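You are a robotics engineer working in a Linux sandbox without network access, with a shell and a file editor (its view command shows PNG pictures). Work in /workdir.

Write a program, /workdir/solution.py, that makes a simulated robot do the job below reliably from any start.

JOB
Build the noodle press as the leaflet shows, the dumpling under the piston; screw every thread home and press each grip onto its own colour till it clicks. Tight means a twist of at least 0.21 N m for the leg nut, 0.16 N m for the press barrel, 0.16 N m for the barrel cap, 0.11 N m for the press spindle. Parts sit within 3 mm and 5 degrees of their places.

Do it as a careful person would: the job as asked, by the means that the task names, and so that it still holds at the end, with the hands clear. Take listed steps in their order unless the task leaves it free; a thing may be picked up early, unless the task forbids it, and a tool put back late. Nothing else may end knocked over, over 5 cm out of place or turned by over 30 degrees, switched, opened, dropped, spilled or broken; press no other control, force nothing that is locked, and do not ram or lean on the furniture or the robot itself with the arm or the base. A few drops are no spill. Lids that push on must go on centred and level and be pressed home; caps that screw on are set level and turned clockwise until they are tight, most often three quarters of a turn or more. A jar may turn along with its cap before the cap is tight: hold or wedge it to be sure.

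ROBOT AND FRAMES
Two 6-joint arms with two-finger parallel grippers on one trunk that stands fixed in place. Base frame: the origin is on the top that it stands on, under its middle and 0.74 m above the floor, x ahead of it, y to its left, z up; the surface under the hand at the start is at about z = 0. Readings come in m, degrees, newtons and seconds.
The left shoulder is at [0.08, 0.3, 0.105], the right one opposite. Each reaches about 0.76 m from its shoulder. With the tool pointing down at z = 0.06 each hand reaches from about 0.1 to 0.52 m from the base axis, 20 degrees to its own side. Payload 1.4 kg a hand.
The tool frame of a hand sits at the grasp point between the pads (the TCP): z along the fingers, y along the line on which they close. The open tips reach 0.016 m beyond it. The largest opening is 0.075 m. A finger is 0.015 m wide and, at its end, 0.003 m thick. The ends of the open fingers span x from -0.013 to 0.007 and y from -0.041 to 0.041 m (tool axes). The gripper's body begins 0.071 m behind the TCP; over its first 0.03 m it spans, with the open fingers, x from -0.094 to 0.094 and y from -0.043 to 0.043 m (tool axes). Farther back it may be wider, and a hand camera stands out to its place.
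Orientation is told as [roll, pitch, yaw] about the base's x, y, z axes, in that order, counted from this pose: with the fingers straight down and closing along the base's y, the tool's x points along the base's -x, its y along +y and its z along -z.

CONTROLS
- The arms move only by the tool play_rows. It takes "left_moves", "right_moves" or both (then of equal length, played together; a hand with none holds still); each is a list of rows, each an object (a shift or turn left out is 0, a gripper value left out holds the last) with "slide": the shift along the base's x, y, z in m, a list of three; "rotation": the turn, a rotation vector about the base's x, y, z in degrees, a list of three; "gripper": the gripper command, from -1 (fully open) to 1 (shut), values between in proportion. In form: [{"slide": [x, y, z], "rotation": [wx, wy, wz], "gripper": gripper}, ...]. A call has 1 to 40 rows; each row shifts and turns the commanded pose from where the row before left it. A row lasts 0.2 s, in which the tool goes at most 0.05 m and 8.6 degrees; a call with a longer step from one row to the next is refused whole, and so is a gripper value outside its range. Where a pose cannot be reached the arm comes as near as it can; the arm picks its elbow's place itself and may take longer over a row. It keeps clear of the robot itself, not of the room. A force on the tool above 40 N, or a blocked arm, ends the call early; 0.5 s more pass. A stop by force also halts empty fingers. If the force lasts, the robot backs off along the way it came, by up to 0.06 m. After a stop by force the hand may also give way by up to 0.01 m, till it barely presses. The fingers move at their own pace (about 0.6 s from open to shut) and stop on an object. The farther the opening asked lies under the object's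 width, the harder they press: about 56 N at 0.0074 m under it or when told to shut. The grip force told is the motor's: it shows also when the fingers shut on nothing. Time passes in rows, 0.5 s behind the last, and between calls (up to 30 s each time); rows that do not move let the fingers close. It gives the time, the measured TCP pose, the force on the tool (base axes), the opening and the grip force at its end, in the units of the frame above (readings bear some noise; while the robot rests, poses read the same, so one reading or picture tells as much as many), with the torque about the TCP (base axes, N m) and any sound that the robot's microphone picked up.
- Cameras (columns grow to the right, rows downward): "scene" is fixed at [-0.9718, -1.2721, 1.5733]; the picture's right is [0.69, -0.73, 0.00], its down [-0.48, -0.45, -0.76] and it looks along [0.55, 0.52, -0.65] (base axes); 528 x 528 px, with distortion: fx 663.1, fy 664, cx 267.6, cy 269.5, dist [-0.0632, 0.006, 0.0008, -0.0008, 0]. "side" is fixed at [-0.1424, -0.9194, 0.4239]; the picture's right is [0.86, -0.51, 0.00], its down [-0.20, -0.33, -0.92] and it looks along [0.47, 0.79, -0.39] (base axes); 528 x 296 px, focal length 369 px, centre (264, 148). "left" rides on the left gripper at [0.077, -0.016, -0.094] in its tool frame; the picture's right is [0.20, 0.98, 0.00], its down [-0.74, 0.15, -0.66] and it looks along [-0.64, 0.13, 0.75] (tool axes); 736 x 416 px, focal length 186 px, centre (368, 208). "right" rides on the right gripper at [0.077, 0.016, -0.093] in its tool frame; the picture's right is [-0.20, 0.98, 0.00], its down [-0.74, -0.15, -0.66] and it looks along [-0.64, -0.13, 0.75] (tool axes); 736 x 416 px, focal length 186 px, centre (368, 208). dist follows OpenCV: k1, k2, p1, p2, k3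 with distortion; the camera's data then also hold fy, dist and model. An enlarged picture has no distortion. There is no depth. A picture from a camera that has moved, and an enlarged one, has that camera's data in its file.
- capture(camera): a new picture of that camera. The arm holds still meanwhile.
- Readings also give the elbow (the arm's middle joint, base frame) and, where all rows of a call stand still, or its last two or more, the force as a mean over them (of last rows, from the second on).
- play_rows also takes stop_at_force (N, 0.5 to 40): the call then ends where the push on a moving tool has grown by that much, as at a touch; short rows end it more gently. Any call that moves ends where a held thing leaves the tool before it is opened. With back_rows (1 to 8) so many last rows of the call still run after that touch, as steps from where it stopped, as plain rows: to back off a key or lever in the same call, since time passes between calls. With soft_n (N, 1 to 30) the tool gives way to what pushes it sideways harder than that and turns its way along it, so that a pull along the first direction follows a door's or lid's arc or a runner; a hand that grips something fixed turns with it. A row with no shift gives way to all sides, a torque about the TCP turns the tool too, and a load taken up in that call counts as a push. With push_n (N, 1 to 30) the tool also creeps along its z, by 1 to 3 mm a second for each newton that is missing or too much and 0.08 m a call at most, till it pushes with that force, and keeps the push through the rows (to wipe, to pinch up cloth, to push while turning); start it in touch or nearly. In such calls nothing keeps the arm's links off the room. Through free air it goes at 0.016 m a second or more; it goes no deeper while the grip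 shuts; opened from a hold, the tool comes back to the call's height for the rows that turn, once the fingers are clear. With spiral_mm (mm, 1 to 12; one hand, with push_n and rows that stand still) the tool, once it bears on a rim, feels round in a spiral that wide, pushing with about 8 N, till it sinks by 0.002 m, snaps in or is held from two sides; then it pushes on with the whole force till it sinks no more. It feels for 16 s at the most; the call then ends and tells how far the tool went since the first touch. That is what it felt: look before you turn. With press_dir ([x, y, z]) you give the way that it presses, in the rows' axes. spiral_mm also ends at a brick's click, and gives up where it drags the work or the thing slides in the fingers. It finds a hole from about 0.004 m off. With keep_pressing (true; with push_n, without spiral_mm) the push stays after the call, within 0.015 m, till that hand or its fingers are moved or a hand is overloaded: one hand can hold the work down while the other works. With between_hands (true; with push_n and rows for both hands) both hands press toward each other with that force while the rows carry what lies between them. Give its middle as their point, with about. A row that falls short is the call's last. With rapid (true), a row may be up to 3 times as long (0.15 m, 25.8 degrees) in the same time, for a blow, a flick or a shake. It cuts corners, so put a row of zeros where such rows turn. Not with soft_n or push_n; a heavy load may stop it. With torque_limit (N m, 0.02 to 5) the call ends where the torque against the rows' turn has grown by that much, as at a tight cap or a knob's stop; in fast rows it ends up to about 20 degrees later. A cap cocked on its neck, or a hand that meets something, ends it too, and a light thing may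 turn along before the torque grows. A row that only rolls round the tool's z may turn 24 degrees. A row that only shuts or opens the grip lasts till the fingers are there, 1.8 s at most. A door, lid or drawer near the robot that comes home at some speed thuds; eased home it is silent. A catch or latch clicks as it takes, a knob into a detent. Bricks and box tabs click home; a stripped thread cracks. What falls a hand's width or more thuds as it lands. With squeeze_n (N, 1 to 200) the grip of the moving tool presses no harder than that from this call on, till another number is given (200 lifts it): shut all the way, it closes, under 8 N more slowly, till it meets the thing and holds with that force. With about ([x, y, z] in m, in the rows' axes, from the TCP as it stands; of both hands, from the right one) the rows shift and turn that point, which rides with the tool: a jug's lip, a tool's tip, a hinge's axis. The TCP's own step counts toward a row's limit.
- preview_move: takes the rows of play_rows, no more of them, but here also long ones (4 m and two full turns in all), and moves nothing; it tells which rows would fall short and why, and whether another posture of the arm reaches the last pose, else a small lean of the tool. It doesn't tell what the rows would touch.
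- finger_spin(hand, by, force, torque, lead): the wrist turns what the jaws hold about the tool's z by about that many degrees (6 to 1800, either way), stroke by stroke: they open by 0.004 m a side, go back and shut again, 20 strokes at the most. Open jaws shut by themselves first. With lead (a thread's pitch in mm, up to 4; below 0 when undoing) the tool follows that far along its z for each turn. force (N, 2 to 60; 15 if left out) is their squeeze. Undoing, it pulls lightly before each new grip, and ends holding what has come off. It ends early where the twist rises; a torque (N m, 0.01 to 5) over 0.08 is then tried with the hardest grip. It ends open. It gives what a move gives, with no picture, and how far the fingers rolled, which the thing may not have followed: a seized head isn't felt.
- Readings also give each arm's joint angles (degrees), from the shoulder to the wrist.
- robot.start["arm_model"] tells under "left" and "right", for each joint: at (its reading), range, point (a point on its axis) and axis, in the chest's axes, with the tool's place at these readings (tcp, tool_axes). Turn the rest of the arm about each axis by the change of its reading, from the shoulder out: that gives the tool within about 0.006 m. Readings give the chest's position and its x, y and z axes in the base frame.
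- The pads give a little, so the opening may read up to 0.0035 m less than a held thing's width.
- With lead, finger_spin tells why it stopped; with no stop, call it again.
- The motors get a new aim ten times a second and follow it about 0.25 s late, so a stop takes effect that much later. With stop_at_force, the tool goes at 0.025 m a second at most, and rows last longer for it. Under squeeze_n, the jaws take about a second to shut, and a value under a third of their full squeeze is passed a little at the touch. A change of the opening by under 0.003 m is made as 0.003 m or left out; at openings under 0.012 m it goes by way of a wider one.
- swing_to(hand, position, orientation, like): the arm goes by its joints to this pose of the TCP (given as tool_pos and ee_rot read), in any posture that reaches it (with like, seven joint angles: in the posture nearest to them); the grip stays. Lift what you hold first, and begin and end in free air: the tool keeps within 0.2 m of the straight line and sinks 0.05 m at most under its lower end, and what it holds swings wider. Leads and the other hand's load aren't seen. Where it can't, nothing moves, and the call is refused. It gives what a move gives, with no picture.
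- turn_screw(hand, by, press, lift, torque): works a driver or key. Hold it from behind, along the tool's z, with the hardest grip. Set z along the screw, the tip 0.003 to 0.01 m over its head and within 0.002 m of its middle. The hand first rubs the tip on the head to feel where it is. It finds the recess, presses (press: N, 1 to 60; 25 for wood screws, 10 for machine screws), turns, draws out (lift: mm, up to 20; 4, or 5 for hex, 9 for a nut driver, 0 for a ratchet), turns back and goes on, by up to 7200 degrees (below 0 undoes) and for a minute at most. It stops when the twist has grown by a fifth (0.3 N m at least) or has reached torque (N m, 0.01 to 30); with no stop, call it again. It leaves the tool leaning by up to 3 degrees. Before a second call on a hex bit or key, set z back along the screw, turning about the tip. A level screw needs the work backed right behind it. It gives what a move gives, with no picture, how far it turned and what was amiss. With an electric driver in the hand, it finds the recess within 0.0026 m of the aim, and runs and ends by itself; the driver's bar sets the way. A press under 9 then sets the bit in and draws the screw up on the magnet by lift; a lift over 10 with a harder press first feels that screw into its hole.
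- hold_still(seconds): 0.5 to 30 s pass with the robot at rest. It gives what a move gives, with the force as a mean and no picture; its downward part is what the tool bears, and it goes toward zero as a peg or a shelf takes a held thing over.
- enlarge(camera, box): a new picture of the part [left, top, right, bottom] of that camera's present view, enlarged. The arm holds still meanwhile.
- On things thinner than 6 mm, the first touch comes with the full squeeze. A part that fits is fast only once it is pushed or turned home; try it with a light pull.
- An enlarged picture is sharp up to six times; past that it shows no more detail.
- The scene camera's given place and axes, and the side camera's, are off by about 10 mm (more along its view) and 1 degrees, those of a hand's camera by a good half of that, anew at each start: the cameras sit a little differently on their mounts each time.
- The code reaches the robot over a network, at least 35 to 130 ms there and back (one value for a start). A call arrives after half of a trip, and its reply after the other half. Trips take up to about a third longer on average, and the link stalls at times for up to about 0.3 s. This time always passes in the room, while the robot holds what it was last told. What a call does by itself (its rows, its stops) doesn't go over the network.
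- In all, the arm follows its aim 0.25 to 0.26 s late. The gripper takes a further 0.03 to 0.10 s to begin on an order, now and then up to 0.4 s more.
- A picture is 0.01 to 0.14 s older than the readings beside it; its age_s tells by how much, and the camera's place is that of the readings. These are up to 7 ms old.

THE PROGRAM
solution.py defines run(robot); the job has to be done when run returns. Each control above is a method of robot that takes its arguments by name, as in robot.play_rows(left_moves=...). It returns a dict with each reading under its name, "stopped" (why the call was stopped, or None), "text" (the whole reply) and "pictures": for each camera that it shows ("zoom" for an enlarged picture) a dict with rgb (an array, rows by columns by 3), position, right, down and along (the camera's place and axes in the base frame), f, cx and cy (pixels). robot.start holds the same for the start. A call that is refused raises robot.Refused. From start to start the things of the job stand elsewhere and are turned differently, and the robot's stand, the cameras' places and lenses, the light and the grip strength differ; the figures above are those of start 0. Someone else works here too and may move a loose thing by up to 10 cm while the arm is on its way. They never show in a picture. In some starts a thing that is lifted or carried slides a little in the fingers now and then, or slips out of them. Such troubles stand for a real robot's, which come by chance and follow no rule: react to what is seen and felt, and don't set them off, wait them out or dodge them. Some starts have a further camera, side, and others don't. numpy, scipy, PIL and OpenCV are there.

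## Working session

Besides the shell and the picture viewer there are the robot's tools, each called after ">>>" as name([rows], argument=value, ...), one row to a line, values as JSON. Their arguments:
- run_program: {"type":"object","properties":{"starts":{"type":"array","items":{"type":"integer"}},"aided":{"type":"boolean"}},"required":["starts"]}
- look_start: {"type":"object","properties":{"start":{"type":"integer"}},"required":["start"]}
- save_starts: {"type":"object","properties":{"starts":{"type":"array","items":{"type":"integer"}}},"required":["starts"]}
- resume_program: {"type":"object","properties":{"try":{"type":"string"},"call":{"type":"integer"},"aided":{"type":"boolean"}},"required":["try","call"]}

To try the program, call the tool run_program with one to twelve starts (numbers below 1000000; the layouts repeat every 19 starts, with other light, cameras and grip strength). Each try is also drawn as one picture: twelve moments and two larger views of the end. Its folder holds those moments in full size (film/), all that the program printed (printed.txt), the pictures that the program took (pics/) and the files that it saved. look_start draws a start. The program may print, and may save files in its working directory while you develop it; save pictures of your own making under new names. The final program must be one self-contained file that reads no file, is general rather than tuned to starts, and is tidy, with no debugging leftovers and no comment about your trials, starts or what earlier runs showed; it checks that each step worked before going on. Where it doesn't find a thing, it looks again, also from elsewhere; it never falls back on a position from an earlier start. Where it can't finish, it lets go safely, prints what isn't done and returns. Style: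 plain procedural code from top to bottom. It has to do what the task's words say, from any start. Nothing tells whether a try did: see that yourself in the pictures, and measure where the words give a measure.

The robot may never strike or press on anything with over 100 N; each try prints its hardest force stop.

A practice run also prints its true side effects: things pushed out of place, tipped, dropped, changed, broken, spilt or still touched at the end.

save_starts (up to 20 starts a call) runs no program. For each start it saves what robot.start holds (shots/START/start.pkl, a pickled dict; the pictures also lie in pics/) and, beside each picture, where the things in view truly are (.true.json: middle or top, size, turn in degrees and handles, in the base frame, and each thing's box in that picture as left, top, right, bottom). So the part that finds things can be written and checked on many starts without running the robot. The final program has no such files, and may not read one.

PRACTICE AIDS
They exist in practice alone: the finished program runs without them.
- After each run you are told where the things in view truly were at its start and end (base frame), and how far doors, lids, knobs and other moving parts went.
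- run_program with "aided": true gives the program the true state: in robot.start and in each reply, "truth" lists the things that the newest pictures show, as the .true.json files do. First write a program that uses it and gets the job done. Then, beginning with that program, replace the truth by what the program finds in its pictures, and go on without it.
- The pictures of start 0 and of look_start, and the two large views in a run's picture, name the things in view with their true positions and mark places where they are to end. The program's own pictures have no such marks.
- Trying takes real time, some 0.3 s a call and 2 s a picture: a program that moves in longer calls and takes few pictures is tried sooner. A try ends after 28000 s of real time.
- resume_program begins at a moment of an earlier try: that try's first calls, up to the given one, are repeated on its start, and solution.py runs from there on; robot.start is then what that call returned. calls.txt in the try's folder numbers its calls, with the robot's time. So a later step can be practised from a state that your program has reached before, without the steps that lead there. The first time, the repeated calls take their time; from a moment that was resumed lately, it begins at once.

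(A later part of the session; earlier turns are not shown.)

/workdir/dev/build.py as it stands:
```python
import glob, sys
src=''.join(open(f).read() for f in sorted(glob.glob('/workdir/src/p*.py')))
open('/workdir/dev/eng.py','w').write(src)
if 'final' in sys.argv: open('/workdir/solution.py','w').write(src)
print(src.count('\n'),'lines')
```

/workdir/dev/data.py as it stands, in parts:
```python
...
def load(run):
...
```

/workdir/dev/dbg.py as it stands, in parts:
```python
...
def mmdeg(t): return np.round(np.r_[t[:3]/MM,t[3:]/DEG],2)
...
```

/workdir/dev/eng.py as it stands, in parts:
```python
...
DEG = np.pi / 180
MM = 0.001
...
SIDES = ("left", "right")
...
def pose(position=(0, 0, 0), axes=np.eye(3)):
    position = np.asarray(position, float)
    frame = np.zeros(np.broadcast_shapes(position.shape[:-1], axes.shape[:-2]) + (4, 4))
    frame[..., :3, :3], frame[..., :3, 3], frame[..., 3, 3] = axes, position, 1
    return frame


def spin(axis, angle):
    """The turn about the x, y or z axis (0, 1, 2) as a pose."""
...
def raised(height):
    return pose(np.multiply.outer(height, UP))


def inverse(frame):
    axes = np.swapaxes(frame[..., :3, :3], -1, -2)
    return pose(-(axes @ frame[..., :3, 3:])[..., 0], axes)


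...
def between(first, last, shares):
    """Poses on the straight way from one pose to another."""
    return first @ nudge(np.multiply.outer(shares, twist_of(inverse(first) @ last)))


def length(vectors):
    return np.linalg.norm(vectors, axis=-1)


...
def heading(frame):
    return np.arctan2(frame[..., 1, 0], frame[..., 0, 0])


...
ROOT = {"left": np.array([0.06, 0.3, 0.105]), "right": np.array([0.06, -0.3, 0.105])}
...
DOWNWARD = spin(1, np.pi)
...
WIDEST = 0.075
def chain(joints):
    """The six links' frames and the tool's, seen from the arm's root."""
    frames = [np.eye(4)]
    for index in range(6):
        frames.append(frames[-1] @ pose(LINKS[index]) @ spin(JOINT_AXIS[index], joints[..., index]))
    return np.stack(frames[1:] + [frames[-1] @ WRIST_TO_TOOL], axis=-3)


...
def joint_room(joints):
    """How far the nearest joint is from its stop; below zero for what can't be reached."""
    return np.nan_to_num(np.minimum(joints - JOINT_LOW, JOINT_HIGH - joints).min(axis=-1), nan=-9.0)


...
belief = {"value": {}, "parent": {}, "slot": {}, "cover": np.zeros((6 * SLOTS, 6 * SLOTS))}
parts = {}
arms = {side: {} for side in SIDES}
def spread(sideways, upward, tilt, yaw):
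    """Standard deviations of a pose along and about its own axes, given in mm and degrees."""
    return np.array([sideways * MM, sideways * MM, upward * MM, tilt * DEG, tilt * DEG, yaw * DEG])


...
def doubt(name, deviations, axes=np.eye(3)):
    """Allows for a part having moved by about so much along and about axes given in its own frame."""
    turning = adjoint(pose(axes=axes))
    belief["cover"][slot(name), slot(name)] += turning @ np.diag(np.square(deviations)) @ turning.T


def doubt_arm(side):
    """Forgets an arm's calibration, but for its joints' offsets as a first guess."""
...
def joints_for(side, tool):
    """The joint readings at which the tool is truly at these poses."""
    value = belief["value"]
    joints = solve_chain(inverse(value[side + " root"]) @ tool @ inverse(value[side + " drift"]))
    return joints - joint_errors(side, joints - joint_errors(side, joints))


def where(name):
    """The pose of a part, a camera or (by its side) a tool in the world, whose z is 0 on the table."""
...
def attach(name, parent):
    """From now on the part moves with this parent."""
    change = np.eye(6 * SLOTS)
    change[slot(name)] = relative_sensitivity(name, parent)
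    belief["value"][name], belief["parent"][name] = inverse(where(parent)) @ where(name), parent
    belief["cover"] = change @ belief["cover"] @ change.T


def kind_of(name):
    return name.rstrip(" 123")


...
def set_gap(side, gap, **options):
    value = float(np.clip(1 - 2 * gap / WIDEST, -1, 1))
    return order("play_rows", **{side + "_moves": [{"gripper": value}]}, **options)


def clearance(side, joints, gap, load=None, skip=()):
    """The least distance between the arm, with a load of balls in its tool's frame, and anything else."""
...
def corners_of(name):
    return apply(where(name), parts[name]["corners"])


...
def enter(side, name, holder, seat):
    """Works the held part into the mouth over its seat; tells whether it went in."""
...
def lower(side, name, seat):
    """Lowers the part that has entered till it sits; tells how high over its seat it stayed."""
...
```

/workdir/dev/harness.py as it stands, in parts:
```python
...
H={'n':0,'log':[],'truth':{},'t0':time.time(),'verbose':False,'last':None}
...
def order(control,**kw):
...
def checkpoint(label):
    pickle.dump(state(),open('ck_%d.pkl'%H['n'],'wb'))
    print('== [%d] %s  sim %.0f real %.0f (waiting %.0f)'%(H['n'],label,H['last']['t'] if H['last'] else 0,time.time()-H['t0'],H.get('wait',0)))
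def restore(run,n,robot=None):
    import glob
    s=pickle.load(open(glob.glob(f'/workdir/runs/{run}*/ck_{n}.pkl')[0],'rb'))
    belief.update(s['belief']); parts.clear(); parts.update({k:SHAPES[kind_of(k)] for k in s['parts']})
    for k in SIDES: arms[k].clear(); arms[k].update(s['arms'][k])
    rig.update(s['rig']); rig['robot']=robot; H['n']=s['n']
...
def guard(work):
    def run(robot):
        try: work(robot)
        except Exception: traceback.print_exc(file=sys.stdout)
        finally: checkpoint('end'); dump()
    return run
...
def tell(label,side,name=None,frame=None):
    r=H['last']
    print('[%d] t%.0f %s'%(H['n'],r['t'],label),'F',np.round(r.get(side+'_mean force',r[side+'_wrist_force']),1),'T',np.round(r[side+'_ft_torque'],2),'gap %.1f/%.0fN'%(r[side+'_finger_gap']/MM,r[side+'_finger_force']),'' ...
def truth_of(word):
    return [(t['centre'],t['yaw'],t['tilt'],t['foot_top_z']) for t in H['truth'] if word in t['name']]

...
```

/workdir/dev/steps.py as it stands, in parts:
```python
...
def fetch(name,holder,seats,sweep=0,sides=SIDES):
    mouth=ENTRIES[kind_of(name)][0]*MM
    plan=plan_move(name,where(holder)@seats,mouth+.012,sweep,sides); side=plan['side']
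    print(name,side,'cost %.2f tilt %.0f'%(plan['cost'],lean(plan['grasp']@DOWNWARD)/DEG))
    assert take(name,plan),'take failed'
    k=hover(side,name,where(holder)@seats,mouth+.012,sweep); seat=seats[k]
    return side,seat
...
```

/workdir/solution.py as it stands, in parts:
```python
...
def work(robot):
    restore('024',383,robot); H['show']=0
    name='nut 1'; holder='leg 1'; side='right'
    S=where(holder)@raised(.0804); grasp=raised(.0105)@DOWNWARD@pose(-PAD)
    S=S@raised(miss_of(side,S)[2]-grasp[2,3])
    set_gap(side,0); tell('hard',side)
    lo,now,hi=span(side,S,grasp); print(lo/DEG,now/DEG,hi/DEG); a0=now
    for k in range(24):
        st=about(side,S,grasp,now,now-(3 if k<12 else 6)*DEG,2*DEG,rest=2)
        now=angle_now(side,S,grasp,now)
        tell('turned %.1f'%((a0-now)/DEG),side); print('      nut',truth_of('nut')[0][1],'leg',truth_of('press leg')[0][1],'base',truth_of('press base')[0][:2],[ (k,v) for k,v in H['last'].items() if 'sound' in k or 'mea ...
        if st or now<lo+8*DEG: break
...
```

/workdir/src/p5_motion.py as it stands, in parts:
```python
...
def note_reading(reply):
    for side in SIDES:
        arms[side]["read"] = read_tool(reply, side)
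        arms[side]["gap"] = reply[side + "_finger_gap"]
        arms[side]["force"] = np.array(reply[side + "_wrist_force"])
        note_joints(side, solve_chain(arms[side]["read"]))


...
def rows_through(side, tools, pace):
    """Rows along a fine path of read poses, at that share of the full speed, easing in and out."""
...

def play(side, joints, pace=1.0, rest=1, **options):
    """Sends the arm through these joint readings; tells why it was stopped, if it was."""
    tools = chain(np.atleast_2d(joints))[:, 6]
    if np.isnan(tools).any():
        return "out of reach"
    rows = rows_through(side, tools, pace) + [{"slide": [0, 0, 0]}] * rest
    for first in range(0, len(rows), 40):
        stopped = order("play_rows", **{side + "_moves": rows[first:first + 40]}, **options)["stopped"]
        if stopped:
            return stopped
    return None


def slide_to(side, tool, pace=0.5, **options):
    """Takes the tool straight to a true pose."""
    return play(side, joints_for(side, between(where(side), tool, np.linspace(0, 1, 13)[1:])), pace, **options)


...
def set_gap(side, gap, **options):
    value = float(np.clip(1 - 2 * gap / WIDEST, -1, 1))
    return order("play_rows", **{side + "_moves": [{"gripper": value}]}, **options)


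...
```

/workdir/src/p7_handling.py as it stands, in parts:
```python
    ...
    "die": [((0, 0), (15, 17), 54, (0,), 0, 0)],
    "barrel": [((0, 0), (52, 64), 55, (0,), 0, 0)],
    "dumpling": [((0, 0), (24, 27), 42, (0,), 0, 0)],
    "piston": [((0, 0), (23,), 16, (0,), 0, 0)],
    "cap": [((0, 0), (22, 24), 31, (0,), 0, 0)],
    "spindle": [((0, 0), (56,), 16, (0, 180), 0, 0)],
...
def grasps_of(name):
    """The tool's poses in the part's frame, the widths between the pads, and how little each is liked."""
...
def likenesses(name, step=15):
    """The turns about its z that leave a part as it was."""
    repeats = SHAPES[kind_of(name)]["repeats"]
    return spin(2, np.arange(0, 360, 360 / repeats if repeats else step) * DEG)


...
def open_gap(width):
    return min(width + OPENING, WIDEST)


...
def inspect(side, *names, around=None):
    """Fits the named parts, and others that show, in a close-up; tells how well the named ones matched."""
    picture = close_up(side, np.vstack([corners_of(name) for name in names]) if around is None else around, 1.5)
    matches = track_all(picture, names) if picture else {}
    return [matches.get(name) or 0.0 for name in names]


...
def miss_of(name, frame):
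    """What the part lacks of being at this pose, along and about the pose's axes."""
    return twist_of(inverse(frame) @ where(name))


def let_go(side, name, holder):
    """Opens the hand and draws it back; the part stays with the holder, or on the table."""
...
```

>>> resume_program(try="024_start0", call=383, aided=true)

```text
start 0: the program ran to its end; ended at 556 s after 24 calls; force stops 0; side effects: np top is still touched; np nut0 is still touched; picture: runs/025_start0/film.png
truly, at the start (base frame, m): press base middle [0.271, -0.11, 0.018], turned -90.0 degrees; noodle dish middle [0.197, 0.315, 0.014], turned 89.0 degrees; press leg middle [0.377, -0.289, 0.054], turned -90.0 degrees; press leg middle [0.377, -0.339, 0.054], turned -90.0 degrees; press leg middle [0.377, -0.389, 0.054], turned -90.0 degrees; press top plate middle [0.161, 0.113, 0.009], turned -107.0 degrees; noodle die middle [0.176, -0.401, 0.008], turned -166.0 degrees; rice dumpling middle [0.484, 0.149, 0.02], turned 95.0 degrees; press piston middle [0.246, -0.279, 0.015], turned -157.0 degrees; leg nut middle [0.416, -0.161, 0.007], turned 70.0 degrees; leg nut middle [0.004, -0.213, 0.007], turned 132.0 degrees; leg nut middle [0.032, -0.11, 0.007], turned -141.0 degrees; press barrel middle [0.343, 0.299, 0.039], turned 100.0 degrees; barrel cap middle [0.2, -0.536, 0.014], turned -172.0 degrees; press spindle middle [0.377, -0.449, 0.046], turned 0.0 degrees; red spindle grip middle [0.272, -0.39, 0.011], turned -85.0 degrees
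truly, at the end (base frame, m): press base middle [0.271, -0.11, 0.018], turned -90.0 degrees; noodle dish middle [0.272, -0.111, 0.028], turned 84.0 degrees; press leg middle [0.23, -0.179, 0.062], turned -32.0 degrees; press leg middle [0.349, -0.108, 0.062], turned -90.0 degrees; press leg middle [0.229, -0.04, 0.062], turned -60.0 degrees; press top plate middle [0.288, -0.108, 0.094], turned -89.0 degrees; noodle die middle [0.176, -0.401, 0.008], turned -166.0 degrees; rice dumpling middle [0.484, 0.149, 0.02], turned 95.0 degrees; press piston middle [0.246, -0.279, 0.015], turned -157.0 degrees; leg nut middle [0.229, -0.179, 0.101], turned 109.0 degrees; leg nut middle [0.004, -0.213, 0.007], turned 132.0 degrees; leg nut middle [0.032, -0.11, 0.007], turned -141.0 degrees; press barrel middle [0.343, 0.299, 0.039], turned 100.0 degrees; barrel cap middle [0.2, -0.536, 0.014], turned -172.0 degrees; press spindle middle [0.378, -0.449, 0.046], turned -1.0 degrees; red spindle grip middle [0.272, -0.39, 0.011], turned -85.0 degrees
an force', [-0.95, -0.13, 0.21])]
[395] t534 turned 30.4 F [-1.1 -1.6 -0.1] T [0.04 0.06 0.23] gap 27.0/26N 
      nut 111.0 leg -33.0 base ([0.271, -0.11, 0.018], -90.0) [('right_mean force', [-1.08, -1.57, -0.07])]
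[396] t535 turned 33.9 F [-1.5 -1.4  0.3] T [0.01 0.05 0.21] gap 26.9/26N 
      nut 111.0 leg -33.0 base ([0.271, -0.11, 0.018], -90.0) [('right_mean force', [-1.51, -1.38, 0.27])]
[397] t537 turned 40.3 F [-2.4 -1.2 -2.2] T [0.03 0.05 0.08] gap 26.4/23N 
      nut 111.0 leg -33.0 base ([0.271, -0.11, 0.018], -90.0) [('right_mean force', [-2.37, -1.22, -2.16])]
[398] t539 turned 46.6 F [-2.4 -1.3 -1.9] T [ 0.01 -0.09  0.15] gap 25.3/22N 
      nut 111.0 leg -33.0 base ([0.271, -0.11, 0.018], -90.0) [('right_mean force', [-2.39, -1.28, -1.94])]
[399] t540 turned 50.6 F [-1.4  0.3 -0.7] T [-0.05 -0.06  0.35] gap 25.2/21N 
      nut 110.0 leg -34.0 base ([0.271, -0.11, 0.018], -90.0) [('right_mean force', [-1.4, 0.34, -0.74])]
[400] t542 turned 56.4 F [1.8 1.6 0.2] T [0.06 0.04 0.4 ] gap 25.5/23N 
      nut 108.0 leg -34.0 base ([0.271, -0.11, 0.018], -90.0) [('right_mean force', [1.76, 1.61, 0.19])]
[401] t544 turned 62.4 F [0.9 0.4 0.7] T [0.12 0.01 0.39] gap 26.2/26N 
      nut 108.0 leg -34.0 base ([0.271, -0.11, 0.018], -90.0) [('right_mean force', [0.91, 0.41, 0.71])]
[402] t546 turned 68.8 F [2.4 1.3 3.2] T [0.04 0.02 0.33] gap 26.5/28N 
      nut 107.0 leg -34.0 base ([0.271, -0.11, 0.018], -90.0) [('right_mean force', [2.41, 1.32, 3.21])]
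[403] t548 turned 76.6 F [4.3 1.2 5.6] T [ 0.   -0.02  0.04] gap 24.5/21N 
      nut 109.0 leg -32.0 base ([0.271, -0.11, 0.018], -90.0) [('right_mean force', [4.32, 1.25, 5.61])]
[404] t550 turned 82.4 F [5.7 1.9 6.3] T [-0.05 -0.02  0.09] gap 23.5/21N 
      nut 109.0 leg -32.0 base ([0.271, -0.11, 0.018], -90.0) [('right_mean force', [5.68, 1.89, 6.34])]
[405] t552 turned 87.7 F [7.5 1.6 6.4] T [-0.11 -0.1   0.21] gap 23.0/21N 
      nut 109.0 leg -32.0 base ([0.271, -0.11, 0.018], -90.0) [('right_mean force', [7.46, 1.6, 6.38])]
[406] t554 turned 94.3 F [11. -2.  7.] T [ 0.11 -0.01  0.04] gap 10.9/19N 
      nut 109.0 leg -32.0 base ([0.271, -0.11, 0.018], -90.0) [('right_mean force', [11.04, -1.97, 6.97])]
   [407] stopped in row 3 (right hand): the held thing left the tool; the commanded pose is now the measured one
[407] t556 turned 98.5 F [ 1.1 -1.5  2.3] T [0.04 0.09 0.01] gap 0.0/43N 
      nut 109.0 leg -32.0 base ([0.271, -0.11, 0.018], -90.0) []
== [407] end  sim 556 real 211 (waiting 88)
```

```bash
cd /workdir && cat runs/025_start0/printed.txt | cut -c1-110 | head -26
```

```text
[384] t518 hard F [0.8 1.4 2. ] T [-0.01 -0.07 -0.01] gap 25.8/21N 
-146.0 32.726005399808706 96.0
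[385] t520 turned 0.7 F [-2.2 -2.  -0.1] T [ 0.01 -0.16  0.22] gap 25.8/20N 
      nut 118.0 leg -33.0 base ([0.271, -0.11, 0.018], -90.0) [('right_mean force', [-2.21, -1.98, -0.08])]
[386] t521 turned 2.9 F [-1.4 -3.   0.1] T [0.1  0.07 0.31] gap 25.8/21N 
      nut 116.0 leg -33.0 base ([0.271, -0.11, 0.018], -90.0) [('right_mean force', [-1.43, -2.97, 0.07])]
[387] t522 turned 5.6 F [-2.  -2.6 -0.3] T [-0.03  0.09  0.36] gap 25.8/20N 
      nut 114.0 leg -33.0 base ([0.271, -0.11, 0.018], -90.0) [('right_mean force', [-2.0, -2.65, -0.33])]
[388] t524 turned 8.3 F [-2.6 -2.6  0. ] T [-0.04  0.04  0.37] gap 26.0/22N 
      nut 112.0 leg -34.0 base ([0.271, -0.11, 0.018], -90.0) [('right_mean force', [-2.58, -2.57, 0.01])]
[389] t525 turned 11.7 F [-1.2 -1.6 -0.3] T [-0.08  0.06  0.41] gap 26.4/23N 
      nut 112.0 leg -34.0 base ([0.271, -0.11, 0.018], -90.0) [('right_mean force', [-1.18, -1.6, -0.32])]
[390] t527 turned 14.9 F [-1.4 -2.4  0.4] T [-0.08  0.    0.32] gap 26.5/25N 
      nut 111.0 leg -33.0 base ([0.271, -0.11, 0.018], -90.0) [('right_mean force', [-1.42, -2.35, 0.39])]
[391] t528 turned 17.9 F [-2.2 -2.2  0.2] T [-0.03  0.03  0.37] gap 26.7/25N 
      nut 111.0 leg -34.0 base ([0.271, -0.11, 0.018], -90.0) [('right_mean force', [-2.24, -2.21, 0.23])]
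[392] t529 turned 20.6 F [-2.1 -1.6 -0.1] T [0.01 0.04 0.38] gap 26.9/26N 
      nut 111.0 leg -34.0 base ([0.271, -0.11, 0.018], -90.0) [('right_mean force', [-2.11, -1.61, -0.14])]
[393] t531 turned 24.0 F [-1.6 -2.1  0. ] T [0.03 0.08 0.27] gap 27.0/27N 
      nut 111.0 leg -34.0 base ([0.271, -0.11, 0.018], -90.0) [('right_mean force', [-1.56, -2.09, 0.03])]
[394] t532 turned 27.4 F [-1.  -0.1  0.2] T [-0.05  0.    0.27] gap 27.0/27N 
      nut 111.0 leg -34.0 base ([0.271, -0.11, 0.018], -90.0) [('right_mean force', [-0.95, -0.13, 0.21])]
[395] t534 turned 30.4 F [-1.1 -1.6 -0.1] T [0.04 0.06 0.23] gap 27.0/26N 
      nut 111.0 leg -33.0 base ([0.271, -0.11, 0.018], -90.0) [('right_mean force', [-1.08, -1.57, -0.07])]
[396] t535 turned 33.9 F [-1.5 -1.4  0.3] T [0.01 0.05 0.21] gap 26.9/26N 
      nut 111.0 leg -33.0 base ([0.271, -0.11, 0.018], -90.0) [('right_mean force', [-1.51, -1.38, 0.27])]
```

```bash
cd /workdir && python - <<'E'
import pickle,glob
for run in ['016','021','022','023','025']:
    L=pickle.load(open(glob.glob(f'/workdir/runs/{run}*/log.pkl')[0],'rb'))
    for i,(n,c,kw,d) in enumerate(L):
        for s in('left','right'):
            m=kw.get(s+'_moves')
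            if m and 'gripper' in m[0] and m[0]['gripper']>0.9:
                nx=[e[3] for e in L[i+1:i+6] if s+'_finger_gap' in e[3]]
                print(run,n,s,{k:v for k,v in kw.items() if 'moves' not in k},d[s+'_finger_gap'],d[s+'_finger_force'],[(e[s+'_finger_gap'],e[s+'_finger_force']) for e in nx[:3]])
E
grep -n "grip" runs/025_start0/calls.txt | head; head -c 1500 runs/025_start0/calls.txt
```

```text
016 125 left {'squeeze_n': 200} 0.0037 56.1 [(0.0037, 56.2), (0.0031, 56.1), (0.0031, 56.0)]
016 157 right {'squeeze_n': 200} 0.0134 55.7 [(0.0134, 56.1), (0.0134, 56.6), (0.0134, 56.0)]
016 192 right {'squeeze_n': 200} 0.0134 55.7 [(0.0134, 55.7), (0.0134, 55.6), (0.0134, 56.7)]
016 226 right {'squeeze_n': 200} 0.0134 56.0 [(0.0134, 56.2), (0.0134, 56.2), (0.0134, 55.7)]
016 260 right {'squeeze_n': 200} 0.0626 55.8 [(0.0626, 56.2), (0.0626, 56.3), (0.0626, 55.8)]
021 160 right {'squeeze_n': 200} 0.0134 56.1 [(0.0134, 56.4), (0.0134, 56.0), (0.0134, 56.5)]
021 195 right {'squeeze_n': 200} 0.0134 56.1 [(0.0134, 56.0), (0.0134, 56.3), (0.0134, 55.9)]
021 238 right {'squeeze_n': 200} 0.0134 55.6 [(0.0134, 55.9), (0.0134, 55.8), (0.0134, 56.6)]
021 282 right {'squeeze_n': 200} 0.0627 55.7 [(0.0627, 55.8), (0.0627, 56.2), (0.0626, 56.2)]
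022 317 right {'squeeze_n': 200} 0.0269 56.1 [(0.0269, 56.6), (0.0269, 55.9), (0.0269, 55.7)]
023 346 right {'squeeze_n': 25} 0.027 21.4 [(0.027, 21.0), (0.0371, 0.0), (0.0371, 0.1)]
023 351 right {'squeeze_n': 25} 0.0269 20.9 [(0.0269, 20.9), (0.0369, 0.1), (0.0364, 0.1)]
023 356 right {'squeeze_n': 25} 0.0048 24.1 [(0.0054, 19.5)]
025 384 right {} 0.0258 21.3 [(0.0258, 20.3), (0.0258, 20.6), (0.0258, 20.5)]
1 1.4 s play_rows
2 2.8 s play_rows
3 5.2 s play_rows
4 7.0 s play_rows
5 7.1 s capture
6 10.5 s play_rows
7 13.3 s play_rows
8 13.4 s capture
9 13.7 s enlarge
10 16.6 s play_rows
11 16.7 s capture
12 16.8 s enlarge
13 19.1 s play_rows
14 19.1 s capture
15 19.3 s enlarge
16 21.2 s play_rows
17 21.3 s capture
18 21.5 s enlarge
19 24.3 s play_rows
20 24.4 s capture
21 24.5 s enlarge
22 29.1 s play_rows
23 29.2 s capture
24 29.4 s enlarge
25 31.2 s play_rows
26 33.2 s play_rows
27 33.3 s capture
28 33.5 s enlarge
29 41.8 s play_rows
30 42.0 s capture
31 42.2 s enlarge
32 48.4 s play_rows
33 48.4 s capture
34 48.6 s enlarge
35 53.4 s play_rows
36 56.7 s play_rows
37 56.8 s capture
38 57.0 s enlarge
39 59.0 s play_rows
40 59.0 s capture
41 59.2 s enlarge
42 61.4 s play_rows
43 61.5 s capture
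44 61.6 s enlarge
45 63.9 s play_rows
46 64.0 s capture
47 64.2 s enlarge
48 67.5 s play_rows
49 67.6 s capture
50 67.8 s enlarge
51 71.8 s play_rows
52 71.8 s capture
53 72.0 s enlarge
54 77.4 s play_rows
55 77.5 s capture
56 77.7 s enlarge
57 79.8 s play_rows
58 79.8 s capture
59 80.1 s enlarge
60 85.6 s play_rows
61 88.5 s play_rows
62 88.5 s capture
63 89.0 s enlarge
64 89.3 s enlarge
65 89.7 s enlarge
66 90.0 s enlarge
67 90.2 s enlarge
68 90.6 s enlarge
69 91.0 s enlarge
70 91.2 s enlarge
71 94.0 s play_rows
72 94.1 s capture
73 94.6 s enlarge
74 95.0 s enlarge
75 95.2 s enlarge
76 95.6 s enlarge
77 96.0 s enlarge
78 96.3 s enlarge
79 96.7 s enlarge
80 98.5 s play_rows
81 98.6 s capture
```

View /workdir/runs/025_start0/film.png

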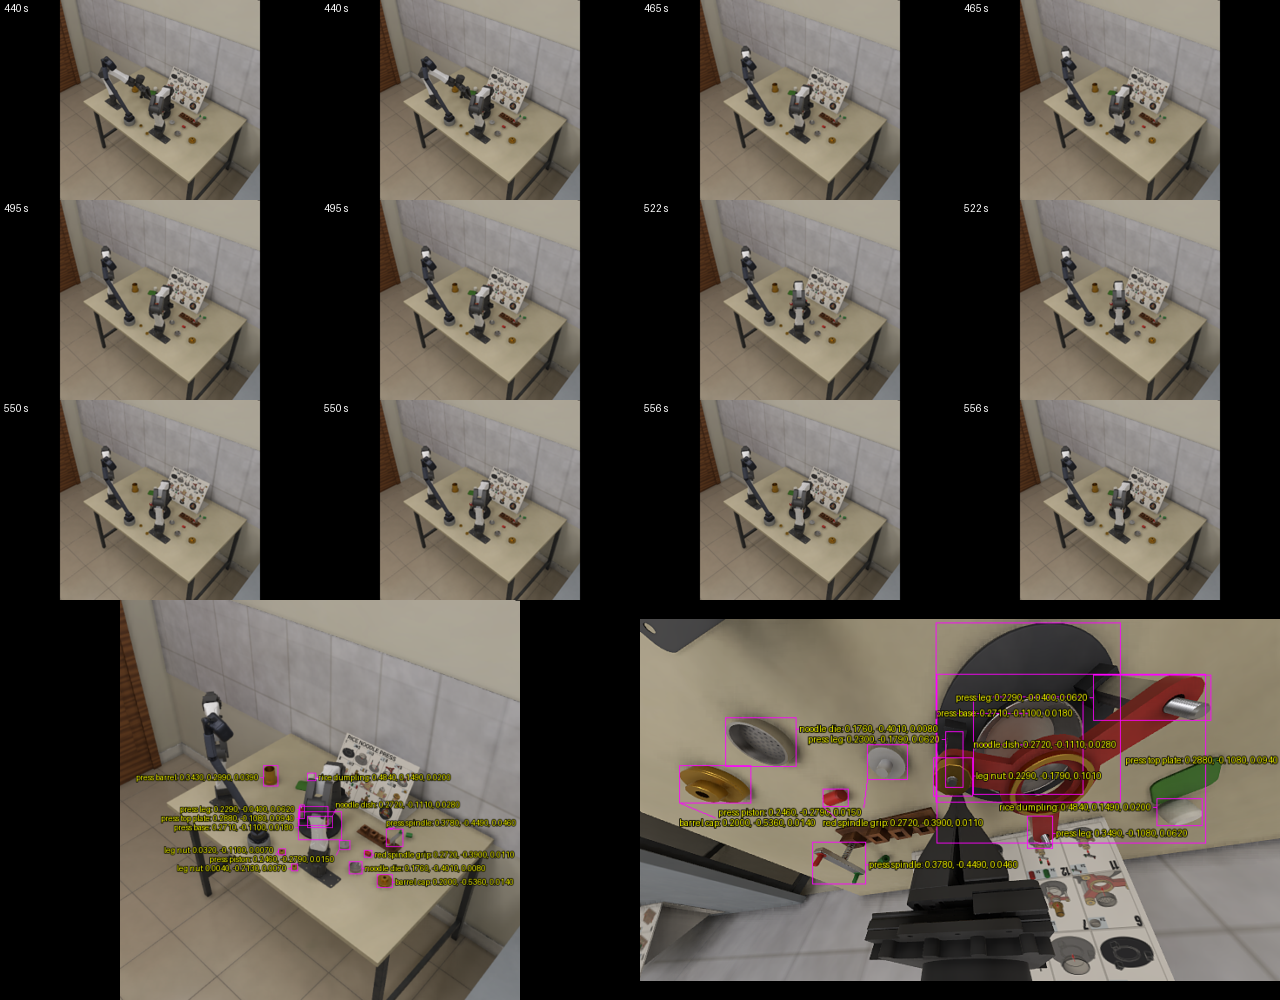

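```bash
cd /workdir && sed -i 's/set_gap(side,0); tell/set_gap(side,0,squeeze_n=200); tell/; s/range(24)/range(16)/' solution.py && sed -i "s/,\[ (k,v) for k,v in H\['last'\].items() if 'sound' in k or 'mean' in k and 'right' in k\])/)/" solution.py && cat solution.py
```

```text
import sys; sys.path.insert(0,'/workdir/dev')
from steps import *
def work(robot):
    restore('024',383,robot); H['show']=0
    name='nut 1'; holder='leg 1'; side='right'
    S=where(holder)@raised(.0804); grasp=raised(.0105)@DOWNWARD@pose(-PAD)
    S=S@raised(miss_of(side,S)[2]-grasp[2,3])
    set_gap(side,0,squeeze_n=200); tell('hard',side)
    lo,now,hi=span(side,S,grasp); print(lo/DEG,now/DEG,hi/DEG); a0=now
    for k in range(16):
        st=about(side,S,grasp,now,now-(3 if k<12 else 6)*DEG,2*DEG,rest=2)
        now=angle_now(side,S,grasp,now)
        tell('turned %.1f'%((a0-now)/DEG),side); print('      nut',truth_of('nut')[0][1],'leg',truth_of('press leg')[0][1],'base',truth_of('press base')[0][:2])
        if st or now<lo+8*DEG: break
run=guard(work)
```

>>> resume_program(try="024_start0", call=383, aided=true)

```text
start 0: the program ran to its end; ended at 542 s after 17 calls; force stops 0; side effects: np nut0 is still touched; picture: runs/026_start0/film.png
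truly, at the start (base frame, m): press base middle [0.271, -0.11, 0.018], turned -90.0 degrees; noodle dish middle [0.197, 0.315, 0.014], turned 89.0 degrees; press leg middle [0.377, -0.289, 0.054], turned -90.0 degrees; press leg middle [0.377, -0.339, 0.054], turned -90.0 degrees; press leg middle [0.377, -0.389, 0.054], turned -90.0 degrees; press top plate middle [0.161, 0.113, 0.009], turned -107.0 degrees; noodle die middle [0.176, -0.401, 0.008], turned -166.0 degrees; rice dumpling middle [0.484, 0.149, 0.02], turned 95.0 degrees; press piston middle [0.246, -0.279, 0.015], turned -157.0 degrees; leg nut middle [0.416, -0.161, 0.007], turned 70.0 degrees; leg nut middle [0.004, -0.213, 0.007], turned 132.0 degrees; leg nut middle [0.032, -0.11, 0.007], turned -141.0 degrees; press barrel middle [0.343, 0.299, 0.039], turned 100.0 degrees; barrel cap middle [0.2, -0.536, 0.014], turned -172.0 degrees; press spindle middle [0.377, -0.449, 0.046], turned 0.0 degrees; red spindle grip middle [0.272, -0.39, 0.011], turned -85.0 degrees
truly, at the end (base frame, m): press base middle [0.271, -0.11, 0.018], turned -90.0 degrees; noodle dish middle [0.272, -0.111, 0.028], turned 84.0 degrees; press leg middle [0.231, -0.179, 0.062], turned -33.0 degrees; press leg middle [0.351, -0.109, 0.062], turned -90.0 degrees; press leg middle [0.23, -0.041, 0.062], turned -59.0 degrees; press top plate middle [0.291, -0.109, 0.093], turned -90.0 degrees; noodle die middle [0.176, -0.401, 0.008], turned -166.0 degrees; rice dumpling middle [0.484, 0.149, 0.02], turned 95.0 degrees; press piston middle [0.246, -0.279, 0.015], turned -157.0 degrees; leg nut middle [0.231, -0.179, 0.101], turned 91.0 degrees; leg nut middle [0.004, -0.213, 0.007], turned 132.0 degrees; leg nut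 middle [0.032, -0.11, 0.007], turned -141.0 degrees; press barrel middle [0.343, 0.299, 0.039], turned 100.0 degrees; barrel cap middle [0.2, -0.536, 0.014], turned -172.0 degrees; press spindle middle [0.378, -0.449, 0.046], turned -1.0 degrees; red spindle grip middle [0.272, -0.39, 0.011], turned -85.0 degrees
[384] t518 hard F [0.8 1.2 1.6] T [-0.02 -0.14  0.03] gap 25.3/54N 
-146.0 33.01376762434384 96.0
[385] t520 turned 1.0 F [-2.1 -2.2  0.3] T [-0.01 -0.11  0.25] gap 25.3/54N 
      nut 118.0 leg -33.0 base ([0.271, -0.11, 0.018], -90.0)
[386] t521 turned 3.1 F [ 0.9 -1.6  0.1] T [0.08 0.17 0.33] gap 25.3/54N 
      nut 116.0 leg -33.0 base ([0.271, -0.11, 0.018], -90.0)
[387] t522 turned 6.0 F [-3.3 -2.  -0.2] T [-0.14 -0.12  0.36] gap 25.3/53N 
      nut 113.0 leg -34.0 base ([0.271, -0.11, 0.018], -90.0)
[388] t524 turned 8.1 F [-1.2 -4.6 -0.1] T [0.13 0.17 0.46] gap 25.3/54N 
      nut 111.0 leg -34.0 base ([0.271, -0.11, 0.018], -90.0)
[389] t525 turned 10.7 F [-1.4 -4.   0. ] T [0.15 0.14 0.53] gap 25.3/54N 
      nut 108.0 leg -34.0 base ([0.271, -0.11, 0.018], -90.0)
[390] t527 turned 13.5 F [-2.  -3.4 -0.1] T [-0.01  0.11  0.55] gap 25.3/53N 
      nut 105.0 leg -34.0 base ([0.271, -0.11, 0.018], -90.0)
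[391] t528 turned 15.9 F [-1.7 -5.1 -0.2] T [0.2  0.14 0.66] gap 25.3/54N 
      nut 103.0 leg -34.0 base ([0.271, -0.11, 0.018], -90.0)
[392] t529 turned 18.6 F [-2.4 -4.7 -0. ] T [0.13 0.13 0.7 ] gap 25.3/54N 
      nut 100.0 leg -34.0 base ([0.271, -0.11, 0.018], -90.0)
[393] t531 turned 21.0 F [-0.9 -3.3  0. ] T [0.11 0.16 0.81] gap 25.3/54N 
      nut 98.0 leg -34.0 base ([0.271, -0.11, 0.018], -90.0)
[394] t532 turned 24.2 F [-3.2 -3.6 -0. ] T [-0.02  0.06  0.88] gap 25.3/54N 
      nut 95.0 leg -34.0 base ([0.271, -0.11, 0.018], -90.0)
[395] t534 turned 26.7 F [-4.3 -4.4 -0.3] T [-0.08 -0.01  0.9 ] gap 25.5/54N 
      nut 93.0 leg -34.0 base ([0.271, -0.11, 0.018], -90.0)
[396] t535 turned 29.6 F [-2.8 -3.8 -0. ] T [-0.11  0.06  0.93] gap 25.7/55N 
      nut 92.0 leg -34.0 base ([0.271, -0.11, 0.018], -90.0)
[397] t537 turned 36.5 F [-1.3 -2.4  0.2] T [0.01 0.17 0.74] gap 26.4/56N 
      nut 91.0 leg -34.0 base ([0.271, -0.11, 0.018], -90.0)
[398] t538 turned 43.4 F [-1.  -1.7  0.5] T [0.01 0.13 0.59] gap 26.9/56N 
      nut 91.0 leg -34.0 base ([0.271, -0.11, 0.018], -90.0)
[399] t540 turned 50.1 F [-1.1 -3.5 -0.1] T [0.13 0.18 0.47] gap 26.9/56N 
      nut 91.0 leg -34.0 base ([0.271, -0.11, 0.018], -90.0)
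[400] t542 turned 57.1 F [3.2 0.1 3.6] T [0.05 0.07 0.24] gap 26.4/56N 
      nut 91.0 leg -33.0 base ([0.271, -0.11, 0.018], -90.0)
== [400] end  sim 542 real 54 (waiting 48)
```

```bash
cd /workdir
python - <<'E'
import re
p='/workdir/src/p5_motion.py'; s=open(p).read()
old=s[s.index('def play('):s.index('def slide_to')]
new='''def grip_row(gap):
    return {"gripper": float(np.clip(1 - 2 * gap / WIDEST, -1, 1))}


def play(side, joints, pace=1.0, rest=1, gap=None, **options):
    """Sets the fingers' gap, if given, and sends the arm through these joint readings; tells why it was stopped."""
    tools = chain(np.atleast_2d(joints))[:, 6]
    if np.isnan(tools).any():
        return "out of reach"
    rows = ([] if gap is None else [grip_row(gap)]) + rows_through(side, tools, pace) + [{"slide": [0, 0, 0]}] * rest
    for first in range(0, len(rows), 40):
        stopped = order("play_rows", **{side + "_moves": rows[first:first + 40]}, rapid=bool(pace > 1), **options)["stopped"]
        if stopped:
            return stopped
    return None


'''
s=s.replace(old,new)
s=s.replace('''    value = float(np.clip(1 - 2 * gap / WIDEST, -1, 1))
    return order("play_rows", **{side + "_moves": [{"gripper": value}]}, **options)''','''    return order("play_rows", **{side + "_moves": [grip_row(gap)]}, **options)''')
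s=s.replace('''        arms[side]["force"] = np.array(reply[side + "_wrist_force"])
''','''        arms[side]["force"] = np.array(reply[side + "_wrist_force"])
        arms[side]["twist"] = reply[side + "_ft_torque"][2]
''')
open(p,'w').write(s)
E
cat > /tmp/reach.py <<'E'
import sys; sys.path.insert(0,'/workdir/dev')
from harness import *
import json,glob
for s in SIDES: doubt_arm(s); arms[s]['slack']=np.zeros(6)
for k in range(19):
    tr={}
    for f in glob.glob(f'/workdir/shots/{k}/pics/*.true.json'):
        d=json.load(open(f)); d=d if isinstance(d,list) else d.get('things',d)
        for t in d:
            if t['name']=='press base': tr=t
    c=np.array(tr['centre'])*[1,1,0]; out=[]
    for s in SIDES:
        r=length((c-ROOT[s])[:2]); res=[]
        for z in (.123,.16,.175,.2,.225,.26):
            best=0
            for tilt in np.arange(-30,50,7.5):
                a=np.arange(0,360,5)*DEG
                ok=joint_room(joints_for(s,pose(c+[0,0,z])@spin(2,a)@spin(1,-tilt*DEG)@DOWNWARD))>4*DEG
                run=max(map(len,''.join('x' if o else ' ' for o in np.r_[ok,ok]).split(' ')))
                if run*5>best: best=run*5;bt=tilt
            res.append('%3d/%3d'%(best,bt if best else 0))
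        out.append('r%.2f '%r+' '.join(res))
    print(k,c[:2],' | '.join(out))
E
python dev/build.py && python /tmp/reach.py
```

```text
1594 lines
0 [ 0.271 -0.11 ] r0.46 150/ 37 140/ 45 130/ 45 120/ 45 110/ 45  90/ 45 | r0.28 240/  0 170/  7 150/ 22 130/ 30 120/ 37 110/ 45
1 [0.33  0.227] r0.28 245/  0 165/  7 145/ 15 135/ 37 125/ 45 105/ 45 | r0.59  70/ 45  40/ 45  15/ 45   0/  0   0/  0   0/  0
2 [ 0.188 -0.054] r0.38 225/  7 155/ 30 145/ 30 135/ 37 125/ 45 115/ 45 | r0.28 240/  0 170/  7 150/ 22 130/ 30 120/ 37 100/ 45
3 [ 0.344 -0.236] r0.61  50/ 45   0/  0   0/  0   0/  0   0/  0   0/  0 | r0.29 240/  0 170/ 15 150/ 22 135/ 45 120/ 37 110/ 45
4 [ 0.341 -0.137] r0.52 130/ 45 120/ 45 110/ 45  95/ 45  80/ 45  30/ 45 | r0.32 235/  0 165/ 22 145/ 22 135/ 37 125/ 37 115/ 45
5 [ 0.318 -0.158] r0.53 125/ 45 115/ 45 105/ 45  90/ 45  70/ 45  15/ 45 | r0.29 240/  0 165/  7 150/ 22 135/ 37 125/ 45 110/ 45
6 [0.292 0.064] r0.33 235/  0 160/ 22 150/ 37 135/ 37 125/ 37 115/ 45 | r0.43 160/ 30 150/ 45 140/ 45 130/ 45 120/ 45 100/ 45
7 [0.319 0.268] r0.26 250/ -7 170/  7 150/ 22 130/ 30 120/ 45 100/ 45 | r0.62   0/  0   0/  0   0/  0   0/  0   0/  0   0/  0
8 [ 0.183 -0.01 ] r0.33 240/  0 160/ 22 150/ 30 140/ 45 130/ 45 110/ 45 | r0.32 240/  0 160/ 15 150/ 22 140/ 45 130/ 45 110/ 45
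9 [ 0.369 -0.254] r0.63   0/  0   0/  0   0/  0   0/  0   0/  0   0/  0 | r0.31 240/  0 160/ 15 150/ 30 135/ 37 125/ 45 110/ 45
10 [0.337 0.294] r0.28 240/  0 170/  7 150/ 22 135/ 45 120/ 45 105/ 45 | r0.66   0/  0   0/  0   0/  0   0/  0   0/  0   0/  0
11 [ 0.365 -0.27 ] r0.65   0/  0   0/  0   0/  0   0/  0   0/  0   0/  0 | r0.31 240/  0 165/ 15 150/ 30 135/ 37 125/ 45 110/ 45
12 [ 0.31  -0.144] r0.51 135/ 45 125/ 45 115/ 45 105/ 45  85/ 45  50/ 45 | r0.29 240/  0 165/ 15 150/ 22 135/ 37 125/ 45 110/ 45
13 [0.41  0.203] r0.36 230/  7 155/ 22 145/ 30 135/ 37 125/ 45 115/ 45 | r0.61  35/ 45   0/  0   0/  0   0/  0   0/  0   0/  0
14 [0.327 0.242] r0.27 240/  0 170/  7 150/ 22 130/ 30 120/ 37 100/ 45 | r0.60  55/ 45   0/  0   0/  0   0/  0   0/  0   0/  0
15 [0.335 0.25 ] r0.28 245/  0 165/  7 145/ 15 135/ 37 125/ 45 105/ 45 | r0.61  35/ 45   0/  0   0/  0   0/  0   0/  0   0/  0
16 [ 0.338 -0.25 ] r0.62  30/ 45   0/  0   0/  0   0/  0   0/  0   0/  0 | r0.28 245/  0 165/  7 145/ 15 135/ 37 125/ 45 105/ 45
17 [ 0.35  -0.228] r0.60  60/ 45   5/ 45   0/  0   0/  0   0/  0   0/  0 | r0.30 240/  0 165/ 15 150/ 30 135/ 37 125/ 45 110/ 45
18 [ 0.214 -0.101] r0.43 160/ 30 145/ 37 140/ 45 130/ 45 120/ 45 105/ 45 | r0.25 250/ -7 170/  7 145/ 22 130/ 37 120/ 45 100/ 45
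```

```bash
cd /workdir && cat > src/p9_screwing.py <<'E'


# ---------------------------------------------------------------- screwing

THREADS = {  # pitch in mm, and the twist in N m that has to be read for the thread to be surely tight
    "nut": (1.25, 0.5),
    "barrel": (3, 0.42),
    "cap": (3, 0.42),
    "spindle": (3, 0.3),
}
STROKE_STEP = 5 * DEG
LIGHT_SQUEEZE = 20


def pitch_of(name):
    """How far the part rises as it is turned by one radian."""
    return THREADS[kind_of(name)][0] * MM / (2 * np.pi)


def free_sweeps(side, name, frame, tools, gap):
    """For each tool pose in the part's frame and each turn of it about the part: how far clockwise it can go on."""
    angles = np.arange(0, 2 * np.pi, STROKE_STEP)
    joints = joints_for(side, frame @ spin(2, -angles)[None] @ tools[:, None])
    free = joint_room(joints) > 4 * DEG
    free[free] = clearance(side, joints[free], gap, skip=[name]) > 1.2 * MM
    sweeps = np.zeros(free.shape)
    for index in range(2 * len(angles) - 1, -1, -1):
        sweeps[:, index % len(angles)] = free[:, index % len(angles)] * (sweeps[:, (index + 1) % len(angles)] + STROKE_STEP)
    return sweeps - STROKE_STEP


def plan_stroke(side, name, seat, choice=None):
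    """The grasp in the part's frame, its number and width, and the angle of the longest stroke from there."""
    grasps, widths, dislikes = grasps_of(name)
    numbers = np.arange(len(grasps)) if choice is None else np.array([choice])
    sweeps = np.min([free_sweeps(side, name, frame, grasps[numbers], open_gap(widths[numbers].max()))
                     for frame in (where(name), raised(-min(miss_of(name, seat)[2], 6 * MM)) @ where(name))], axis=0)
    if parts[name]["repeats"]:
        sweeps[:, 1:] = -1
    best, start = np.unravel_index(np.argmax(sweeps - 0.3 * dislikes[numbers, None]), sweeps.shape)
    return {"grasp": spin(2, -start * STROKE_STEP) @ grasps[numbers[best]], "number": numbers[best],
            "width": widths[numbers[best]], "sweep": sweeps[best, start]}


def wind(side, name, grasp, angle, pace, bias=0.0, **options):
    """Turns the part clockwise along its thread; tells how far it went and why it was stopped, if it was."""
    frame, before = where(name), arms[side]["joints"][5] - arms[side]["joints"][0]
    angles = np.linspace(0, angle, 3 + int(abs(angle) / STROKE_STEP))[1:]
    tools = frame @ raised(-angles * pitch_of(name) - bias) @ spin(2, -angles) @ grasp
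    stopped = play(side, joints_for(side, tools), pace, rest=0, **options)
    rough = before - arms[side]["joints"][5] + arms[side]["joints"][0]
    done = rough - heading(spin(2, rough) @ inverse(frame) @ where(side) @ inverse(grasp))
    if belief["parent"][name] != side:
        belief["value"][name] = belief["value"][name] @ raised(-done * pitch_of(name)) @ spin(2, -done)
        doubt(name, spread(0.05, 0.3, 0.1, 4))
    return done, stopped


def swing_back(side, name, plan):
    """Opens the hand and takes it round the part to the stroke's start."""
    here = inverse(where(name)) @ where(side)
    angle = heading(plan["grasp"] @ inverse(here)) % (2 * np.pi)
    angle -= 2 * np.pi * (angle > 300 * DEG)
    shares = np.linspace(0, 1, 3 + int(abs(angle) / STROKE_STEP))[1:]
    tools = where(name) @ spin(2, shares * angle) @ between(here, spin(2, -angle) @ plan["grasp"], shares)
    return play(side, joints_for(side, tools), 2.4, rest=0, gap=open_gap(plan["width"]))


def tighten(side, name, plan):
    """Turns the seated part on in small steps, with the hardest grip; tells whether the twist was reached."""
    set_gap(side, 0, squeeze_n=200)
    turned_by = 0.0
    while turned_by < min(plan["sweep"], 50 * DEG):
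        done, stopped = wind(side, name, plan["grasp"], 5 * DEG, 0.3)
        turned_by += max(done, 2 * DEG)
        if stopped or arms[side]["twist"] > THREADS[kind_of(name)][1]:
            return not stopped
    return False
E
python - <<'E'
p='/workdir/src/p7_handling.py'; s=open(p).read()
s=s.replace('''"barrel": [((0, 0), (52, 64), 55''','''"barrel": [((0, 0), (36, 48, 62), 55''')
s=s.replace('''"cap": [((0, 0), (22, 24), 31, (0,), 0, 0)],''','''"cap": [((0, 0), (22, 24), 31, (0,), 0, 0), ((0, 0), (9, 3), 62, (0,), 0, 0.3)],''')
open(p,'w').write(s)
E
cat >> dev/steps.py <<'E'
def screw(side,name,holder,seat,tight=True,most=30):
    S=lambda: where(holder)@seat
    grasp=inverse(belief['value'][name])
    sweep=free_sweeps(side,name,where(name),grasp[None],arms[side]['gap']+.008)[0,0]
    done,st=wind(side,name,grasp,max(sweep,10*DEG),1,bias=.0007,torque_limit=.2); tell('first %.0f of %.0f'%(done/DEG,sweep/DEG),side,name,S())
    attach(name,holder); set_gap(side,arms[side]['gap']+.012,squeeze_n=LIGHT_SQUEEZE)
    number=None; total=done
    for k in range(most):
        t=H['last']['t']; c=time.process_time()
        if k%2==0 or st: inspect(side,holder,name,around=corners_of(name))
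        plan=plan_stroke(side,name,S(),number); number=plan['number']
        swing_back(side,name,plan); m=mmdeg(miss_of(side,where(name)@plan['grasp'])).round(1)
        if st and miss_of(name,S())[2]<1.2*MM:
            if not tight: return plan
            ok=tighten(side,name,plan); tell('tight %s'%ok,side,name,S())
            if ok: break
            st=None; continue
        done,st=wind(side,name,plan['grasp'],plan['sweep'],2.4,gap=0,squeeze_n=LIGHT_SQUEEZE,torque_limit=.13); total+=done
        tell('g%d %.0f/%.0f total %.0f %.1fs cpu %.1f'%(number,done/DEG,plan['sweep']/DEG,total/DEG,H['last']['t']-t,time.process_time()-c),side,name,S()); print('       start miss',m,[t[1:] for t in truth_of(kind_of(name)) if t[3][0]>.05])
        if st: set_gap(side,open_gap(plan['width']))
    attach(name,side); let_go(side,name,holder); inspect(side,name); tell('free',side,name,S())
def put_on(name,holder,seat0,rest,sweep=100*DEG,**kw):
    side,seat=fetch(name,holder,seat0@likenesses(name) if name!='spindle' else seat0@likenesses('nut'),sweep); n=H['n']
    ok=enter(side,name,holder,seat)
    tell('entered after %d calls'%(H['n']-n),side,name,where(holder)@seat); assert ok
    lower(side,name,where(holder)@seat@raised(rest)); tell('low',side,name,where(holder)@seat)
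    screw(side,name,holder,seat,**kw)
    checkpoint(name)
E
cat > solution.py <<'E'
import sys; sys.path.insert(0,'/workdir/dev')
from steps import *
def work(robot):
    restore('021',301,robot); H['show']=0
    for k in '123': put_on('nut '+k,'leg '+k,raised(.0804),.007)
run=guard(work)
E
python dev/build.py; cat dev/build.py; cat dev/dbg.py | head -20
```

```text
1672 lines
import glob, sys
src=''.join(open(f).read() for f in sorted(glob.glob('/workdir/src/p*.py')))
open('/workdir/dev/eng.py','w').write(src)
if 'final' in sys.argv: open('/workdir/solution.py','w').write(src)
print(src.count('\n'),'lines')
import pickle, numpy as np, cv2
import eng
from eng import *
NAMES={'press base':'base','noodle dish':'dish','press leg':'leg','press top plate':'plate','noodle die':'die','rice dumpling':'dumpling','press piston':'piston','leg nut':'nut','press barrel':'barrel','barrel cap':'cap','press spindle':'spindle','red spindle grip':'red grip','green spindle grip':'green grip'}
def truth_poses(truth):
    out={}
    for t in truth:
        if t['name'] not in NAMES: continue
        k=NAMES[t['name']]; R=spin(2,t['yaw']*DEG); c=np.array(t['centre'],float)
        if 'grip' in k and t['tilt']>45: T=pose([c[0],c[1],0.0102])@R@spin(1,90*DEG)@raised(-0.014)
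        else: T=pose([c[0],c[1],max(t['foot_top_z'][0],0)])@R
        if k=='plate': T=T@pose([0,-0.02,0])
        if k in('leg','nut'): k+=' %d'%(1+sum(n.startswith(k) for n in out))
        out[k]=T
    return out
def read_q(reply,side):
    ax=Rotation.from_euler("xyz",reply[side+"_ee_rot"],degrees=True).as_matrix()
    return solve_chain(pose(np.array(reply[side+"_tool_pos"])-ROOT[side],ax)@DOWNWARD)
def overlay(pic,names=None,gain=1.3,scale=1):
    im=cv2.convertScaleAbs(pic['rgb'],alpha=gain); im=cv2.resize(im,None,fx=scale,fy=scale,interpolation=cv2.INTER_CUBIC)
```

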